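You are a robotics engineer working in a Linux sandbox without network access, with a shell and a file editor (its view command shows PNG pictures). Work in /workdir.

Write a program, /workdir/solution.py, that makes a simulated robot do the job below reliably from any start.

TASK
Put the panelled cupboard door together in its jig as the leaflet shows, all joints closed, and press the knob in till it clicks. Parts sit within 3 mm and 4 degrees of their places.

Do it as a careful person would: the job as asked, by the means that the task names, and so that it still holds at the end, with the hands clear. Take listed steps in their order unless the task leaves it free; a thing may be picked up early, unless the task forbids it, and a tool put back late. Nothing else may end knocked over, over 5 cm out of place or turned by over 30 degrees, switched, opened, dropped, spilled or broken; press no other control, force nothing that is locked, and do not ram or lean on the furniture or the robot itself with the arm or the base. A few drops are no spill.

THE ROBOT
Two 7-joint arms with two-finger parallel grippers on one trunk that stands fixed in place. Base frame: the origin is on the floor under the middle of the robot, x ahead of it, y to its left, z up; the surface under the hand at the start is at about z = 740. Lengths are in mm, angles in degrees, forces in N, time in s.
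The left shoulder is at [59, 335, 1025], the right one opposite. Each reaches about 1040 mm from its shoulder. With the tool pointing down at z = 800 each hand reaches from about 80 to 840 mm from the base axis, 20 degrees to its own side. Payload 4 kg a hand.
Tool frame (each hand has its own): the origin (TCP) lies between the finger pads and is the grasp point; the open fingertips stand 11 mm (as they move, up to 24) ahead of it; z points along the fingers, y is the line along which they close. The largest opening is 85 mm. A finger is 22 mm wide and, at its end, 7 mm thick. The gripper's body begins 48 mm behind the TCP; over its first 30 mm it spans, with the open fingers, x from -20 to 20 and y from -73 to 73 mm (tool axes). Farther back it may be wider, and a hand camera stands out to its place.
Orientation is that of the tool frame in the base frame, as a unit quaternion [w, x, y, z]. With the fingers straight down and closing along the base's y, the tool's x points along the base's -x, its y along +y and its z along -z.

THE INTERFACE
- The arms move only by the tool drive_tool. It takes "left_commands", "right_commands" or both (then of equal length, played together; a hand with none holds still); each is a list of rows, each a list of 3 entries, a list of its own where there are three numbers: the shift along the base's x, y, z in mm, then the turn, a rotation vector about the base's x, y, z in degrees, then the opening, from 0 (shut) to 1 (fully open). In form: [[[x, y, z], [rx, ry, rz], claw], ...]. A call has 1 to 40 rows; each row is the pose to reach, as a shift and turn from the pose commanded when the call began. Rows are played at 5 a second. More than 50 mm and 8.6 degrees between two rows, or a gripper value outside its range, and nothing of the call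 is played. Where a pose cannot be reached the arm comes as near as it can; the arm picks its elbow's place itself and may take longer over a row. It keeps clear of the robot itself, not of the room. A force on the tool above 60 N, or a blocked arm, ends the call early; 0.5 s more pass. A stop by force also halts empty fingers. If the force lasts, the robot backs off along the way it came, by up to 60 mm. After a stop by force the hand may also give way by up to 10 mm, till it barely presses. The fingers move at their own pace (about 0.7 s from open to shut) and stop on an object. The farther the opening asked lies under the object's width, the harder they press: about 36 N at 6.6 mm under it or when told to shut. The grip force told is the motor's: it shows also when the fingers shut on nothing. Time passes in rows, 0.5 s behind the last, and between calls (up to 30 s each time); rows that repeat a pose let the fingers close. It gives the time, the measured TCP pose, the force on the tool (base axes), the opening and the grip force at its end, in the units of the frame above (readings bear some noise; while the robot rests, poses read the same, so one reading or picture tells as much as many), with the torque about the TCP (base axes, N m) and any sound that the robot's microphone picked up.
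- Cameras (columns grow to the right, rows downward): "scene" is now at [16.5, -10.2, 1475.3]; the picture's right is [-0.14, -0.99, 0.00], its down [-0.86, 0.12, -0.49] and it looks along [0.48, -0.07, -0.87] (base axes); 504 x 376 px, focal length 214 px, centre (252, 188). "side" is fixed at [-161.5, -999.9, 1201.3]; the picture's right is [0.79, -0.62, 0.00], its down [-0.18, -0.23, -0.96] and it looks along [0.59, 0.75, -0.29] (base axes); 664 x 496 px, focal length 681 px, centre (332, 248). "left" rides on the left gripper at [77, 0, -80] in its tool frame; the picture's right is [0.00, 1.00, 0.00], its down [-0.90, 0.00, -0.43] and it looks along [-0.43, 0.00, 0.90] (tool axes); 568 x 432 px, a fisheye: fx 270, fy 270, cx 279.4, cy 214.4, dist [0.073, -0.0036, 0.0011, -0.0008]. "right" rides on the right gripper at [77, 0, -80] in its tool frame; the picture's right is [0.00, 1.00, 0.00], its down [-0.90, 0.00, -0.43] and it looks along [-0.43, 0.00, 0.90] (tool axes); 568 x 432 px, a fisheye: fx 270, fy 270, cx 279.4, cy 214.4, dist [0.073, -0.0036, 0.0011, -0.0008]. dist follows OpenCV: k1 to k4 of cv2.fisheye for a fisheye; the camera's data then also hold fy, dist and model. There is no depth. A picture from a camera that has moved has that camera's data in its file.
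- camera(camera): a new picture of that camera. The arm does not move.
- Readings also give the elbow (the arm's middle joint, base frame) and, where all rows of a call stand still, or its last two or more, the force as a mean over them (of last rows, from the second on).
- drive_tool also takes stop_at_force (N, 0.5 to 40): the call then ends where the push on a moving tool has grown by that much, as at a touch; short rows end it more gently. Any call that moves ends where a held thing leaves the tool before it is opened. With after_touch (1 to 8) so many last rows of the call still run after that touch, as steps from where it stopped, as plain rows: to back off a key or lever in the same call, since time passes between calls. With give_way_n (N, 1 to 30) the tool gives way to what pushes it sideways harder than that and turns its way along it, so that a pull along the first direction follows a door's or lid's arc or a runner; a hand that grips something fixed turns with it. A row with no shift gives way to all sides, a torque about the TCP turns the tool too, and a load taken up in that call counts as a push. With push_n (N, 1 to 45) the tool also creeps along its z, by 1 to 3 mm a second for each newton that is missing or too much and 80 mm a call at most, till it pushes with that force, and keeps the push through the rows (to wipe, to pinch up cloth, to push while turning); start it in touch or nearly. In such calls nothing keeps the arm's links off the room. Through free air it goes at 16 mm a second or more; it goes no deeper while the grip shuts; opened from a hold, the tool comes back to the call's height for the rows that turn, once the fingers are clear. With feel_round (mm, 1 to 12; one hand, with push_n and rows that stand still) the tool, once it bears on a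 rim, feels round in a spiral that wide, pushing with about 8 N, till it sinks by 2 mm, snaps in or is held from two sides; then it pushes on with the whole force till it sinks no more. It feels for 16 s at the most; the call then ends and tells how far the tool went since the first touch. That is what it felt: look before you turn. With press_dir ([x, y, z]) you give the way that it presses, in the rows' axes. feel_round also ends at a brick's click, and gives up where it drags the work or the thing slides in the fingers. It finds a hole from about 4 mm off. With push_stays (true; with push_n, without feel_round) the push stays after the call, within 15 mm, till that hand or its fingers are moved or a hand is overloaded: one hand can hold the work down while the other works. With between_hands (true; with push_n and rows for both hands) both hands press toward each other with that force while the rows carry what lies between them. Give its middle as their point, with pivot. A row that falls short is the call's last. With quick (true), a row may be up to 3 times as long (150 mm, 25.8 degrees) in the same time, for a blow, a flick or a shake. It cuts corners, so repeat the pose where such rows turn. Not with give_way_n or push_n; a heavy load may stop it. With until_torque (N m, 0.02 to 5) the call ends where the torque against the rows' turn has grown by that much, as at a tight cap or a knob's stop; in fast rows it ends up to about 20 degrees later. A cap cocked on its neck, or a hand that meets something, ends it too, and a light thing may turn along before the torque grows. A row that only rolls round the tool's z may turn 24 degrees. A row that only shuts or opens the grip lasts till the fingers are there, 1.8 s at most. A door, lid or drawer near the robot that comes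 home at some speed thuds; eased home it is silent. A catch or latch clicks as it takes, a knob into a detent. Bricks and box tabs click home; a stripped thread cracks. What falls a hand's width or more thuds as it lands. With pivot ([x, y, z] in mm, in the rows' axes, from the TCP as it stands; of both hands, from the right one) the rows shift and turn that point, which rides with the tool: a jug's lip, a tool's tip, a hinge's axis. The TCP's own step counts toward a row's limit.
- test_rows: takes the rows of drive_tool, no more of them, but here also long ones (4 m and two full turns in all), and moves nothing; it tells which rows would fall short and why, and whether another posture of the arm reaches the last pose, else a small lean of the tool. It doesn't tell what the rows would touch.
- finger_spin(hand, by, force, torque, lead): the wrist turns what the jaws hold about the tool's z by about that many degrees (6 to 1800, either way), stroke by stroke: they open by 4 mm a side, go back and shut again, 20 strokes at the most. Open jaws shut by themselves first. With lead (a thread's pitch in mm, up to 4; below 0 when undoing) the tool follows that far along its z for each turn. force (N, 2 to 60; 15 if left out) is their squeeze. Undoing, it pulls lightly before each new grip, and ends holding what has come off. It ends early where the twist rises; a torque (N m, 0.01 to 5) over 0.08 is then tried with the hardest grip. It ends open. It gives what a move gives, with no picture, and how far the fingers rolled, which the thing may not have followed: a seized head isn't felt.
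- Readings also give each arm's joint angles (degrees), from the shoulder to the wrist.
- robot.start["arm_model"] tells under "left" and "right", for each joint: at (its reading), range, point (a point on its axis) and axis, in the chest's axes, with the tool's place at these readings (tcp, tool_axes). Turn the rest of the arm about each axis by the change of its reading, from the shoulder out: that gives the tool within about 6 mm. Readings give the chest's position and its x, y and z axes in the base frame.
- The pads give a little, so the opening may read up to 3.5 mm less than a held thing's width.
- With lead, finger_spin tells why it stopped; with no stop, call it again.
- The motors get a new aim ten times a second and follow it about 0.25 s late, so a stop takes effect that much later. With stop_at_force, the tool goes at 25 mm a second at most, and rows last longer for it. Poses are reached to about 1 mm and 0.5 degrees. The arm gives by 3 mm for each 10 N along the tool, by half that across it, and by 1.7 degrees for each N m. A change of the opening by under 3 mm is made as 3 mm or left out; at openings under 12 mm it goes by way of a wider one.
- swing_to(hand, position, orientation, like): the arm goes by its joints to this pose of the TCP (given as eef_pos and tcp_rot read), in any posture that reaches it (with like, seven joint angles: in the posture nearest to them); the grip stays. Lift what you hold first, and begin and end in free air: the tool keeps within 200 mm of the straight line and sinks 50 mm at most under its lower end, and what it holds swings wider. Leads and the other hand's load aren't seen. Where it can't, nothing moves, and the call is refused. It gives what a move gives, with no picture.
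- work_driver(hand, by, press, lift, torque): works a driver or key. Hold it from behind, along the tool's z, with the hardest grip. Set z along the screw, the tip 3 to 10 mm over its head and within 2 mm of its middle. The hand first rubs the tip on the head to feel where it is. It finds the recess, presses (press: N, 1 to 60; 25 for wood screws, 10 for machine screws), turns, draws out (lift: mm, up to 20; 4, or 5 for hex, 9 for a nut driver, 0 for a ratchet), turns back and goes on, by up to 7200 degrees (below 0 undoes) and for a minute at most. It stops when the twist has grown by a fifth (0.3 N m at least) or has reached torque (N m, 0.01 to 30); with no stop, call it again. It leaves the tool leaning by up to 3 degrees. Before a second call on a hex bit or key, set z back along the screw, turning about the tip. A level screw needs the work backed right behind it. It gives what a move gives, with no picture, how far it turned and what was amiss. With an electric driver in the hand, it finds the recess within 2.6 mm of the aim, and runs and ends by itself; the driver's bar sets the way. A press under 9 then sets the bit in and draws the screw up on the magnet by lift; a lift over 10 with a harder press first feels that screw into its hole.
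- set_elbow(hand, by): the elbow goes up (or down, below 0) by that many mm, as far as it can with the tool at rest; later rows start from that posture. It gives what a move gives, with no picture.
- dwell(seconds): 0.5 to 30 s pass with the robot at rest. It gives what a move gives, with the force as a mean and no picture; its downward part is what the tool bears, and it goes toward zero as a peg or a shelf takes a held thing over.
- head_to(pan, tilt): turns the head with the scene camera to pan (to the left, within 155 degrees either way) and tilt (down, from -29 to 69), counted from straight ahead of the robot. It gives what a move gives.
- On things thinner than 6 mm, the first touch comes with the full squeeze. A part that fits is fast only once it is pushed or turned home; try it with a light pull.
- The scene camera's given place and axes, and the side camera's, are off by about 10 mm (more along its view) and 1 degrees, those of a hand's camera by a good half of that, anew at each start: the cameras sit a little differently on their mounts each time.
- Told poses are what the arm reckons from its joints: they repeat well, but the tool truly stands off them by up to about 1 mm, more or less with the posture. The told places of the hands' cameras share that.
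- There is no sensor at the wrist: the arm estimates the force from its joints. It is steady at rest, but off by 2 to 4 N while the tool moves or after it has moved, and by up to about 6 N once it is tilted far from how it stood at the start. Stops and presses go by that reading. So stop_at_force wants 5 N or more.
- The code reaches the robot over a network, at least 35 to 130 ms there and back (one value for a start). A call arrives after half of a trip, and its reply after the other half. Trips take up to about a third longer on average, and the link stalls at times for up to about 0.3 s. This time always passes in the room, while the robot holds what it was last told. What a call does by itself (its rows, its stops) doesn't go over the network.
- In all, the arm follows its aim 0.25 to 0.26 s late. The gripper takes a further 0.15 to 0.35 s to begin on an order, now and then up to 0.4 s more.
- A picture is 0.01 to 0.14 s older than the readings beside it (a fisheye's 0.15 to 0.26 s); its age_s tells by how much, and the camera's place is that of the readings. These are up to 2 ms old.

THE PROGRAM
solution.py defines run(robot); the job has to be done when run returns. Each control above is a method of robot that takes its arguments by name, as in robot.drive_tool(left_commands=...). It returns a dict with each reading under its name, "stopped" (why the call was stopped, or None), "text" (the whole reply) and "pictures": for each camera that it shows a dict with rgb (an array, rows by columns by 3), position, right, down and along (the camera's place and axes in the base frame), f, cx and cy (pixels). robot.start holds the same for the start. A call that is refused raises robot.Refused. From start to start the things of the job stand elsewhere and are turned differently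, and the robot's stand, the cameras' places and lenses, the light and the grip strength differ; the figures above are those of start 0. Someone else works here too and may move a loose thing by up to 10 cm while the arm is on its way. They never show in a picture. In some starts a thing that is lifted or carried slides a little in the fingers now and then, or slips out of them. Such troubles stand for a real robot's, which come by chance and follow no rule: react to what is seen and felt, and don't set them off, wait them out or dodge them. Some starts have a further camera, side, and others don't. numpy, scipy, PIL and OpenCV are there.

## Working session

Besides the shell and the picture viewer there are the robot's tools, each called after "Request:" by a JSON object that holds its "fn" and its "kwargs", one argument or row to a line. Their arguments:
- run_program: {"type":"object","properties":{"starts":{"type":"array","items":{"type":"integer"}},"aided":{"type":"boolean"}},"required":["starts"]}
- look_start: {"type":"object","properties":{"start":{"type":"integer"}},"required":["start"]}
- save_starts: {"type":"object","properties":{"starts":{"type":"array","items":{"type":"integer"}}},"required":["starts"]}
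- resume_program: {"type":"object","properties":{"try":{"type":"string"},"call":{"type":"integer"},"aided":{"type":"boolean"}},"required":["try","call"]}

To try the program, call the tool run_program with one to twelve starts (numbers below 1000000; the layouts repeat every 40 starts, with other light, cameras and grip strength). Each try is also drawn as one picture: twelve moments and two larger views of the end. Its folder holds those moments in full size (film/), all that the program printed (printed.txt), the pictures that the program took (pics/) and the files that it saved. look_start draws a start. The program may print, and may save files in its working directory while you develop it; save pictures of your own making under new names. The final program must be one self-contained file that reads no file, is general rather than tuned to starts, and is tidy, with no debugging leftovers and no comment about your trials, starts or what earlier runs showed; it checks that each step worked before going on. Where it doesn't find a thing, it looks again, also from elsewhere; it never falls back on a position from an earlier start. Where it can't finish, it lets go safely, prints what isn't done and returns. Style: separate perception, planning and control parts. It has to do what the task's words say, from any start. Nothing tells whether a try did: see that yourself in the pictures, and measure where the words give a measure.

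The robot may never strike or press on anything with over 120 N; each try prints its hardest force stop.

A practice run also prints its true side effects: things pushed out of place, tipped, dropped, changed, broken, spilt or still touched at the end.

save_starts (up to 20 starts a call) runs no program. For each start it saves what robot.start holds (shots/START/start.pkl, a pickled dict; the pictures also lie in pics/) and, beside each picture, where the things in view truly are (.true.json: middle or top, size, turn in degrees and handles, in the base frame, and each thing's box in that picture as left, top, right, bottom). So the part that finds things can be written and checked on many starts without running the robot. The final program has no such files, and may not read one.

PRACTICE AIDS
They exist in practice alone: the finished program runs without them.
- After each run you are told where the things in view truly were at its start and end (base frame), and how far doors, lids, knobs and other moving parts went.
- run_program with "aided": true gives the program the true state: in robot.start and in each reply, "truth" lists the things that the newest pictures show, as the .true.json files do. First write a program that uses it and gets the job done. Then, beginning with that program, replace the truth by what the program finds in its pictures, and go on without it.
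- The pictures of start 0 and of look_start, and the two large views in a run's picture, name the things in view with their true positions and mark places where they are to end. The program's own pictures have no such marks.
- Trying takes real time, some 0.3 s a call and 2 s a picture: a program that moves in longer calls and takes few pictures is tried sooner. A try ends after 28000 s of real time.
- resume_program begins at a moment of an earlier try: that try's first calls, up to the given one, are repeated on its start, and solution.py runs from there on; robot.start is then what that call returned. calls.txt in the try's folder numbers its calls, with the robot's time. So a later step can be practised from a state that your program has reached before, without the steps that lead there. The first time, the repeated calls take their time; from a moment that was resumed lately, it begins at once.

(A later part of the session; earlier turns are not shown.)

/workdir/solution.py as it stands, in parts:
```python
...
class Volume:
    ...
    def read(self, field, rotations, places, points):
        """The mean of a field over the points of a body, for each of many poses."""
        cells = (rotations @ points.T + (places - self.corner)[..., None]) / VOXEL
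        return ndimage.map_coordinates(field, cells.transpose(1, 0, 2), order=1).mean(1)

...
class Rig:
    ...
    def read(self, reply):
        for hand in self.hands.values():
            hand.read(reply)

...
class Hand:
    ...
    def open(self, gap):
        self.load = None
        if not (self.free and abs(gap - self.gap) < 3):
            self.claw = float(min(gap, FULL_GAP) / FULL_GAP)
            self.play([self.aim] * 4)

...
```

Request:
{"fn": "run_program", "kwargs": {
  "starts": [288,343,346,349,352,355,358,361,364,367,370]
}}

```text
start 288: the program ran to its end; ended at 1132 s after 658 calls; force stops 0; side effects: none; picture: runs/041_start288/film.png
truly, at the start (base frame, mm): plain oak stile middle [640.0, 387.0, 750.0], turned -11.0 degrees; drilled oak stile middle [587.0, 280.0, 750.0], turned -3.0 degrees; oak end rail middle [815.0, 88.0, 750.0], turned 5.0 degrees; oak end rail middle [533.0, -222.0, 750.0], turned 106.0 degrees; oak double grooved rail middle [505.0, 49.0, 750.0], turned 167.0 degrees; raised ash panel middle [663.0, -215.0, 808.0], turned -90.0 degrees; raised ash panel middle [733.0, -215.0, 808.0], turned -90.0 degrees; turned walnut knob middle [594.0, -72.0, 751.0], turned -170.0 degrees; yellow duster middle [623.0, -397.0, 765.0], its own corners [[500.0, -454.0, 761.0], [452.0, -389.0, 761.0], [748.0, -337.0, 774.0], [795.0, -409.0, 761.0]], 37% lying open; polished walnut board middle [623.0, -397.0, 750.0], turned -90.0 degrees
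truly, at the end (base frame, mm): plain oak stile middle [668.0, 60.0, 770.0], turned -90.0 degrees; drilled oak stile middle [668.0, 60.0, 916.0], turned 90.0 degrees; oak end rail middle [668.0, 192.0, 843.0], turned -90.0 degrees; oak end rail middle [668.0, -72.0, 843.0], turned 90.0 degrees; oak double grooved rail middle [668.0, 60.0, 843.0], turned 90.0 degrees; raised ash panel middle [668.0, 126.0, 842.0], turned -89.0 degrees; raised ash panel middle [668.0, -7.0, 842.0], turned -89.0 degrees; turned walnut knob middle [649.0, 126.0, 919.0], turned -90.0 degrees; yellow duster middle [623.0, -397.0, 765.0], its own corners [[500.0, -454.0, 761.0], [452.0, -389.0, 761.0], [748.0, -337.0, 774.0], [795.0, -409.0, 761.0]], 37% lying open; polished walnut board middle [623.0, -397.0, 750.0], turned -90.0 degrees
Looking again, since the middle rail slipped out of the left hand.
The door is together and its knob is in.

start 343: the program ran to its end; ended at 904 s after 565 calls; force stops 0; side effects: none; picture: runs/041_start343/film.png
truly, at the start (base frame, mm): plain oak stile middle [526.0, 298.0, 750.0], turned -4.0 degrees; drilled oak stile middle [568.0, 182.0, 750.0], turned 4.0 degrees; oak end rail middle [432.0, -6.0, 750.0], turned 137.0 degrees; oak end rail middle [429.0, -370.0, 750.0], turned -93.0 degrees; oak double grooved rail middle [396.0, -190.0, 750.0], turned -117.0 degrees; raised ash panel middle [563.0, -315.0, 808.0], turned -90.0 degrees; raised ash panel middle [633.0, -315.0, 808.0], turned -90.0 degrees; turned walnut knob middle [330.0, -86.0, 751.0], turned 134.0 degrees; leaflet middle [887.0, -10.0, 953.0], turned -90.0 degrees
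truly, at the end (base frame, mm): plain oak stile middle [568.0, -40.0, 770.0], turned 90.0 degrees; drilled oak stile middle [569.0, -40.0, 916.0], turned 90.0 degrees; oak end rail middle [568.0, 92.0, 843.0], turned -90.0 degrees; oak end rail middle [569.0, -172.0, 843.0], turned 90.0 degrees; oak double grooved rail middle [568.0, -40.0, 843.0], turned -90.0 degrees; raised ash panel middle [568.0, 25.0, 842.0], turned -90.0 degrees; raised ash panel middle [568.0, -106.0, 842.0], turned -90.0 degrees; turned walnut knob middle [549.0, 26.0, 919.0], turned -90.0 degrees; yellow duster middle [523.0, -497.0, 765.0], its own corners [[400.0, -554.0, 761.0], [352.0, -488.0, 761.0], [648.0, -437.0, 774.0], [695.0, -509.0, 761.0]], 37% lying open; polished walnut board middle [523.0, -497.0, 750.0], turned -90.0 degrees
The door is together and its knob is in.

start 346: the program ran to its end; ended at 896 s after 560 calls; force stops 0; side effects: none; picture: runs/041_start346/film.png
truly, at the start (base frame, mm): plain oak stile middle [665.0, 241.0, 750.0], turned 9.0 degrees; drilled oak stile middle [654.0, 152.0, 750.0], turned 1.0 degrees; oak end rail middle [572.0, -122.0, 750.0], turned -89.0 degrees; oak end rail middle [587.0, -361.0, 750.0], turned -66.0 degrees; oak double grooved rail middle [547.0, -260.0, 750.0], turned 108.0 degrees; raised ash panel middle [713.0, -365.0, 808.0], turned -90.0 degrees; raised ash panel middle [783.0, -365.0, 808.0], turned -90.0 degrees; turned walnut knob middle [485.0, -32.0, 751.0], turned 92.0 degrees; yellow duster middle [673.0, -547.0, 765.0], its own corners [[550.0, -604.0, 761.0], [502.0, -538.0, 761.0], [798.0, -487.0, 774.0], [845.0, -559.0, 761.0]], 37% lying open; polished walnut board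 middle [673.0, -547.0, 750.0], turned -90.0 degrees
truly, at the end (base frame, mm): plain oak stile middle [718.0, -90.0, 770.0], turned -90.0 degrees; drilled oak stile middle [719.0, -89.0, 916.0], turned 90.0 degrees; oak end rail middle [718.0, 43.0, 843.0], turned -90.0 degrees; oak end rail middle [719.0, -221.0, 843.0], turned 90.0 degrees; oak double grooved rail middle [718.0, -89.0, 843.0], turned -90.0 degrees; raised ash panel middle [718.0, -24.0, 842.0], turned -90.0 degrees; raised ash panel middle [718.0, -156.0, 842.0], turned 90.0 degrees; turned walnut knob middle [699.0, -23.0, 919.0], turned 90.0 degrees; yellow duster middle [673.0, -547.0, 765.0], its own corners [[550.0, -604.0, 761.0], [502.0, -538.0, 761.0], [798.0, -487.0, 774.0], [845.0, -559.0, 761.0]], 37% lying open; polished walnut board middle [673.0, -547.0, 750.0], turned -90.0 degrees
The door is together and its knob is in.

start 349: the program ran to its end; ended at 899 s after 538 calls; force stops 0; side effects: none; picture: runs/041_start349/film.png
truly, at the start (base frame, mm): plain oak stile middle [605.0, 324.0, 750.0], turned -175.0 degrees; drilled oak stile middle [554.0, 221.0, 750.0], turned 7.0 degrees; oak end rail middle [447.0, -115.0, 750.0], turned -138.0 degrees; oak end rail middle [450.0, -299.0, 750.0], turned 110.0 degrees; oak double grooved rail middle [480.0, -216.0, 750.0], turned -91.0 degrees; raised ash panel middle [613.0, -265.0, 808.0], turned -90.0 degrees; raised ash panel middle [683.0, -265.0, 808.0], turned -90.0 degrees; turned walnut knob middle [692.0, 84.0, 751.0], turned 54.0 degrees; yellow duster middle [573.0, -447.0, 765.0], its own corners [[450.0, -504.0, 761.0], [402.0, -438.0, 761.0], [698.0, -387.0, 774.0], [745.0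, -459.0, 761.0]], 37% lying open; polished walnut board middle [573.0, -447.0, 750.0], turned -90.0 degrees; leaflet middle [926.0, 64.0, 953.0], turned -90.0 degrees
truly, at the end (base frame, mm): plain oak stile middle [618.0, 10.0, 770.0], turned -90.0 degrees; drilled oak stile middle [618.0, 10.0, 916.0], turned 90.0 degrees; oak end rail middle [618.0, 142.0, 843.0], turned -90.0 degrees; oak end rail middle [618.0, -122.0, 843.0], turned 90.0 degrees; oak double grooved rail middle [618.0, 10.0, 843.0], turned -90.0 degrees; raised ash panel middle [618.0, 75.0, 842.0], turned -90.0 degrees; raised ash panel middle [618.0, -56.0, 842.0], turned -90.0 degrees; turned walnut knob middle [599.0, 76.0, 919.0], turned -90.0 degrees; yellow duster middle [573.0, -447.0, 765.0], its own corners [[450.0, -504.0, 761.0], [402.0, -438.0, 761.0], [698.0, -387.0, 774.0], [745.0, -459.0, 761.0]], 37% lying open; polished walnut board middle [573.0, -447.0, 750.0], turned -90.0 degrees
The door is together and its knob is in.

start 352: the program ran to its end; ended at 860 s after 540 calls; force stops 0; side effects: none; picture: runs/041_start352/film.png
truly, at the start (base frame, mm): plain oak stile middle [606.0, 304.0, 750.0], turned 2.0 degrees; drilled oak stile middle [754.0, -93.0, 750.0], turned 93.0 degrees; oak end rail middle [468.0, -150.0, 750.0], turned -85.0 degrees; oak end rail middle [428.0, 47.0, 750.0], turned 100.0 degrees; oak double grooved rail middle [474.0, -270.0, 750.0], turned -10.0 degrees; raised ash panel middle [613.0, -265.0, 808.0], turned -90.0 degrees; raised ash panel middle [683.0, -265.0, 808.0], turned -90.0 degrees; turned walnut knob middle [459.0, 207.0, 751.0], turned -121.0 degrees; yellow duster middle [573.0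, -447.0, 765.0], its own corners [[450.0, -504.0, 761.0], [402.0, -438.0, 761.0], [698.0, -387.0, 774.0], [745.0, -459.0, 761.0]], 37% lying open; polished walnut board middle [573.0, -447.0, 750.0], turned -90.0 degrees
truly, at the end (base frame, mm): plain oak stile middle [618.0, 10.0, 770.0], turned -90.0 degrees; drilled oak stile middle [618.0, 10.0, 916.0], turned 90.0 degrees; oak end rail middle [618.0, -122.0, 843.0], turned 89.0 degrees; oak end rail middle [618.0, 142.0, 843.0], turned -90.0 degrees; oak double grooved rail middle [618.0, 10.0, 843.0], turned -91.0 degrees; raised ash panel middle [618.0, 75.0, 842.0], turned -90.0 degrees; raised ash panel middle [618.0, -57.0, 842.0], turned -91.0 degrees; turned walnut knob middle [599.0, 76.0, 919.0], turned -90.0 degrees; yellow duster middle [573.0, -447.0, 765.0], its own corners [[450.0, -504.0, 761.0], [402.0, -438.0, 761.0], [698.0, -387.0, 774.0], [745.0, -459.0, 761.0]], 37% lying open; polished walnut board middle [573.0, -447.0, 750.0], turned -90.0 degrees
The door is together and its knob is in.

start 355: the program ran to its end; ended at 920 s after 571 calls; force stops 0; side effects: none; picture: runs/041_start355/film.png
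truly, at the start (base frame, mm): plain oak stile middle [669.0, 186.0, 750.0], turned 1.0 degrees; drilled oak stile middle [605.0, 116.0, 750.0], turned 1.0 degrees; oak end rail middle [509.0, -103.0, 750.0], turned -89.0 degrees; oak end rail middle [462.0, -330.0, 750.0], turned 176.0 degrees; oak double grooved rail middle [482.0, -184.0, 750.0], turned 67.0 degrees; raised ash panel middle [663.0, -415.0, 808.0], turned -90.0 degrees; raised ash panel middle [733.0, -415.0, 808.0], turned -90.0 degrees; turned walnut knob middle [540.0, 65.0, 751.0], turned 117.0 degrees; yellow duster middle [623.0, -597.0, 765.0], its own corners [[500.0, -654.0, 761.0], [452.0, -589.0, 761.0], [748.0, -537.0, 774.0], [795.0, -609.0, 761.0]], 37% lying open; polished walnut board middle [623.0, -597.0, 750.0], turned -90.0 degrees
truly, at the end (base frame, mm): plain oak stile middle [668.0, -140.0, 770.0], turned -90.0 degrees; drilled oak stile middle [669.0, -139.0, 916.0], turned 90.0 degrees; oak end rail middle [669.0, -7.0, 843.0], turned -90.0 degrees; oak end rail middle [669.0, -272.0, 843.0], turned 90.0 degrees; oak double grooved rail middle [669.0, -139.0, 843.0], turned -90.0 degrees; raised ash panel middle [669.0, -206.0, 842.0], turned -90.0 degrees; raised ash panel middle [669.0, -74.0, 842.0], turned 90.0 degrees; turned walnut knob middle [650.0, -73.0, 919.0], turned 90.0 degrees; yellow duster middle [623.0, -597.0, 765.0], its own corners [[500.0, -654.0, 761.0], [452.0, -589.0, 761.0], [748.0, -537.0, 774.0], [795.0, -609.0, 761.0]], 37% lying open; polished walnut board middle [623.0, -597.0, 750.0], turned -90.0 degrees
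The door is together and its knob is in.

start 358: the program ran to its end; ended at 891 s after 557 calls; force stops 0; side effects: none; picture: runs/041_start358/film.png
truly, at the start (base frame, mm): plain oak stile middle [641.0, 285.0, 750.0], turned -177.0 degrees; drilled oak stile middle [607.0, 213.0, 750.0], turned 5.0 degrees; oak end rail middle [466.0, -107.0, 750.0], turned -17.0 degrees; oak end rail middle [477.0, -363.0, 750.0], turned -103.0 degrees; oak double grooved rail middle [504.0, -243.0, 750.0], turned -100.0 degrees; raised ash panel middle [613.0, -315.0, 808.0], turned -90.0 degrees; raised ash panel middle [683.0, -315.0, 808.0], turned -90.0 degrees; turned walnut knob middle [432.0, 19.0, 751.0], turned 37.0 degrees; yellow duster middle [573.0, -497.0, 765.0], its own corners [[450.0, -554.0, 761.0], [402.0, -488.0, 761.0], [698.0, -437.0, 774.0], [745.0, -509.0, 761.0]], 37% lying open; polished walnut board middle [573.0, -497.0, 750.0], turned -90.0 degrees
truly, at the end (base frame, mm): plain oak stile middle [618.0, -39.0, 770.0], turned 90.0 degrees; drilled oak stile middle [619.0, -39.0, 916.0], turned 90.0 degrees; oak end rail middle [619.0, -171.0, 843.0], turned 90.0 degrees; oak end rail middle [619.0, 93.0, 843.0], turned -90.0 degrees; oak double grooved rail middle [619.0, -39.0, 843.0], turned 90.0 degrees; raised ash panel middle [619.0, 26.0, 842.0], turned 90.0 degrees; raised ash panel middle [619.0, -105.0, 842.0], turned -90.0 degrees; turned walnut knob middle [599.0, 27.0, 919.0], turned -90.0 degrees; yellow duster middle [573.0, -497.0, 765.0], its own corners [[450.0, -554.0, 761.0], [402.0, -488.0, 761.0], [698.0, -437.0, 774.0], [745.0, -509.0, 761.0]], 37% lying open; polished walnut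 board middle [573.0, -497.0, 750.0], turned -90.0 degrees
The door is together and its knob is in.

start 361: the program ran to its end; ended at 957 s after 582 calls; force stops 0; side effects: none; picture: runs/041_start361/film.png
truly, at the start (base frame, mm): plain oak stile middle [538.0, 342.0, 750.0], turned -7.0 degrees; drilled oak stile middle [630.0, 222.0, 750.0], turned 7.0 degrees; oak end rail middle [508.0, -170.0, 750.0], turned 86.0 degrees; oak end rail middle [380.0, -195.0, 750.0], turned 178.0 degrees; oak double grooved rail middle [457.0, -48.0, 750.0], turned 9.0 degrees; raised ash panel middle [613.0, -265.0, 808.0], turned -90.0 degrees; raised ash panel middle [683.0, -265.0, 808.0], turned -90.0 degrees; turned walnut knob middle [566.0, 140.0, 758.0], turned -119.0 degrees; yellow duster middle [573.0, -447.0, 765.0], its own corners [[450.0, -504.0, 761.0], [402.0, -438.0, 761.0], [698.0, -387.0, 774.0], [745.0, -459.0, 761.0]], 37% lying open; polished walnut board middle [573.0, -447.0, 750.0], turned -90.0 degrees
truly, at the end (base frame, mm): plain oak stile middle [618.0, 10.0, 770.0], turned 90.0 degrees; drilled oak stile middle [618.0, 10.0, 916.0], turned 90.0 degrees; oak end rail middle [619.0, 142.0, 843.0], turned -90.0 degrees; oak end rail middle [618.0, -122.0, 843.0], turned 90.0 degrees; oak double grooved rail middle [618.0, 10.0, 843.0], turned 90.0 degrees; raised ash panel middle [618.0, 76.0, 842.0], turned -91.0 degrees; raised ash panel middle [618.0, -56.0, 842.0], turned -91.0 degrees; turned walnut knob middle [599.0, 76.0, 919.0], turned -90.0 degrees; yellow duster middle [573.0, -447.0, 765.0], its own corners [[450.0, -504.0, 761.0], [402.0, -438.0, 761.0], [698.0, -387.0, 774.0], [745.0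, -459.0, 761.0]], 37% lying open; polished walnut board middle [573.0, -447.0, 750.0], turned -90.0 degrees
Looking again, since the fingers did not get hold of the plain stile.
The door is together and its knob is in.

start 364: the program ran to its end; ended at 993 s after 600 calls; force stops 0; side effects: none; picture: runs/041_start364/film.png
truly, at the start (base frame, mm): plain oak stile middle [695.0, 339.0, 750.0], turned -7.0 degrees; drilled oak stile middle [734.0, 242.0, 750.0], turned -3.0 degrees; oak end rail middle [546.0, 35.0, 750.0], turned 131.0 degrees; oak end rail middle [581.0, -295.0, 750.0], turned -82.0 degrees; oak double grooved rail middle [569.0, -148.0, 750.0], turned 36.0 degrees; raised ash panel middle [713.0, -265.0, 808.0], turned -90.0 degrees; raised ash panel middle [783.0, -265.0, 808.0], turned -90.0 degrees; turned walnut knob middle [525.0, 250.0, 751.0], turned 171.0 degrees
truly, at the end (base frame, mm): plain oak stile middle [718.0, 10.0, 770.0], turned -90.0 degrees; drilled oak stile middle [718.0, 9.0, 916.0], turned 90.0 degrees; oak end rail middle [719.0, 141.0, 843.0], turned -91.0 degrees; oak end rail middle [717.0, -122.0, 843.0], turned 89.0 degrees; oak double grooved rail middle [718.0, 9.0, 843.0], turned 89.0 degrees; raised ash panel middle [718.0, -57.0, 842.0], turned -91.0 degrees; raised ash panel middle [718.0, 75.0, 842.0], turned -91.0 degrees; turned walnut knob middle [699.0, 75.0, 919.0], turned -90.0 degrees; yellow duster middle [673.0, -447.0, 765.0], its own corners [[550.0, -504.0, 761.0], [502.0, -438.0, 761.0], [798.0, -387.0, 774.0], [845.0, -459.0, 761.0]], 37% lying open; polished walnut board middle [673.0, -447.0, 750.0], turned -90.0 degrees
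The door is together and its knob is in.

start 367: the program ran to its end; ended at 1142 s after 679 calls; force stops 0; side effects: none; picture: runs/041_start367/film.png
truly, at the start (base frame, mm): plain oak stile middle [612.0, 334.0, 750.0], turned 159.0 degrees; drilled oak stile middle [582.0, 184.0, 750.0], turned 178.0 degrees; oak end rail middle [773.0, -62.0, 750.0], turned -11.0 degrees; oak end rail middle [541.0, -302.0, 750.0], turned -178.0 degrees; oak double grooved rail middle [446.0, -123.0, 750.0], turned 55.0 degrees; raised ash panel middle [613.0, -315.0, 808.0], turned -90.0 degrees; raised ash panel middle [683.0, -315.0, 808.0], turned -90.0 degrees; turned walnut knob middle [551.0, 55.0, 751.0], turned 71.0 degrees; yellow duster middle [573.0, -497.0, 765.0], its own corners [[450.0, -554.0, 761.0], [402.0, -488.0, 761.0], [698.0, -437.0, 774.0], [745.0, -509.0, 761.0]], 37% lying open; polished walnut board middle [573.0, -497.0, 750.0], turned -90.0 degrees
truly, at the end (base frame, mm): plain oak stile middle [618.0, -40.0, 770.0], turned 90.0 degrees; drilled oak stile middle [618.0, -40.0, 916.0], turned 90.0 degrees; oak end rail middle [618.0, -172.0, 843.0], turned 90.0 degrees; oak end rail middle [618.0, 92.0, 843.0], turned -89.0 degrees; oak double grooved rail middle [618.0, -40.0, 843.0], turned 90.0 degrees; raised ash panel middle [618.0, 25.0, 842.0], turned 90.0 degrees; raised ash panel middle [618.0, -105.0, 842.0], turned -90.0 degrees; turned walnut knob middle [599.0, 26.0, 919.0], turned -90.0 degrees; yellow duster middle [573.0, -497.0, 765.0], its own corners [[450.0, -554.0, 761.0], [402.0, -488.0, 761.0], [698.0, -437.0, 774.0], [745.0, -509.0, 761.0]], 37% lying open; polished walnut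 board middle [573.0, -497.0, 750.0], turned -90.0 degrees
Looking again, since the end rail slipped out of the right hand.
Looking again, since the end rail is not where it should be.
The door is together and its knob is in.

start 370: the program ran to its end; ended at 919 s after 596 calls; force stops 0; side effects: none; picture: runs/041_start370/film.png
truly, at the start (base frame, mm): plain oak stile middle [500.0, 260.0, 750.0], turned 22.0 degrees; drilled oak stile middle [558.0, 137.0, 750.0], turned -6.0 degrees; oak end rail middle [460.0, -178.0, 750.0], turned 118.0 degrees; oak end rail middle [524.0, -338.0, 750.0], turned 3.0 degrees; oak double grooved rail middle [779.0, -101.0, 750.0], turned 1.0 degrees; raised ash panel middle [613.0, -365.0, 808.0], turned -90.0 degrees; raised ash panel middle [683.0, -365.0, 808.0], turned -90.0 degrees; turned walnut knob middle [492.0, -58.0, 751.0], turned 149.0 degrees; yellow duster middle [573.0, -547.0, 765.0], its own corners [[450.0, -604.0, 761.0], [402.0, -538.0, 761.0], [698.0, -487.0, 774.0], [745.0, -559.0, 761.0]], 37% lying open
truly, at the end (base frame, mm): plain oak stile middle [618.0, -90.0, 770.0], turned 90.0 degrees; drilled oak stile middle [619.0, -90.0, 916.0], turned 90.0 degrees; oak end rail middle [618.0, 42.0, 843.0], turned -90.0 degrees; oak end rail middle [619.0, -222.0, 843.0], turned 90.0 degrees; oak double grooved rail middle [619.0, -90.0, 843.0], turned 90.0 degrees; raised ash panel middle [618.0, -24.0, 842.0], turned -90.0 degrees; raised ash panel middle [619.0, -155.0, 842.0], turned -90.0 degrees; turned walnut knob middle [599.0, -24.0, 919.0], turned 90.0 degrees; yellow duster middle [573.0, -547.0, 765.0], its own corners [[450.0, -604.0, 761.0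], [402.0, -538.0, 761.0], [698.0, -487.0, 774.0], [745.0, -559.0, 761.0]], 37% lying open; polished walnut board middle [573.0, -547.0, 750.0], turned -90.0 degrees
The door is together and its knob is in.
```

```bash
cd /workdir && cmp solution.py final_v12.py && echo same && python3 -c "import ast;ast.parse(open('solution.py').read());print('parses')" && wc -l solution.py && grep -nE "truth|open\(|pickle|imwrite|np\.load" solution.py | head
```

```text
same
parses
3032 solution.py
2169:    def open(self, gap):
2185:        self.open(release_gap(self.grip))
2214:        hand.open(gap)
2597:            hand.open(pick.opening)
2652:                hand.open(hand.gap + 20)
2665:            taker.open(plan.grip.width + 22)
2669:        giver.open(giver.grip.width + 22)
2779:        self.helper.open(self.SPAN)
2872:                hand.open(gap)
```

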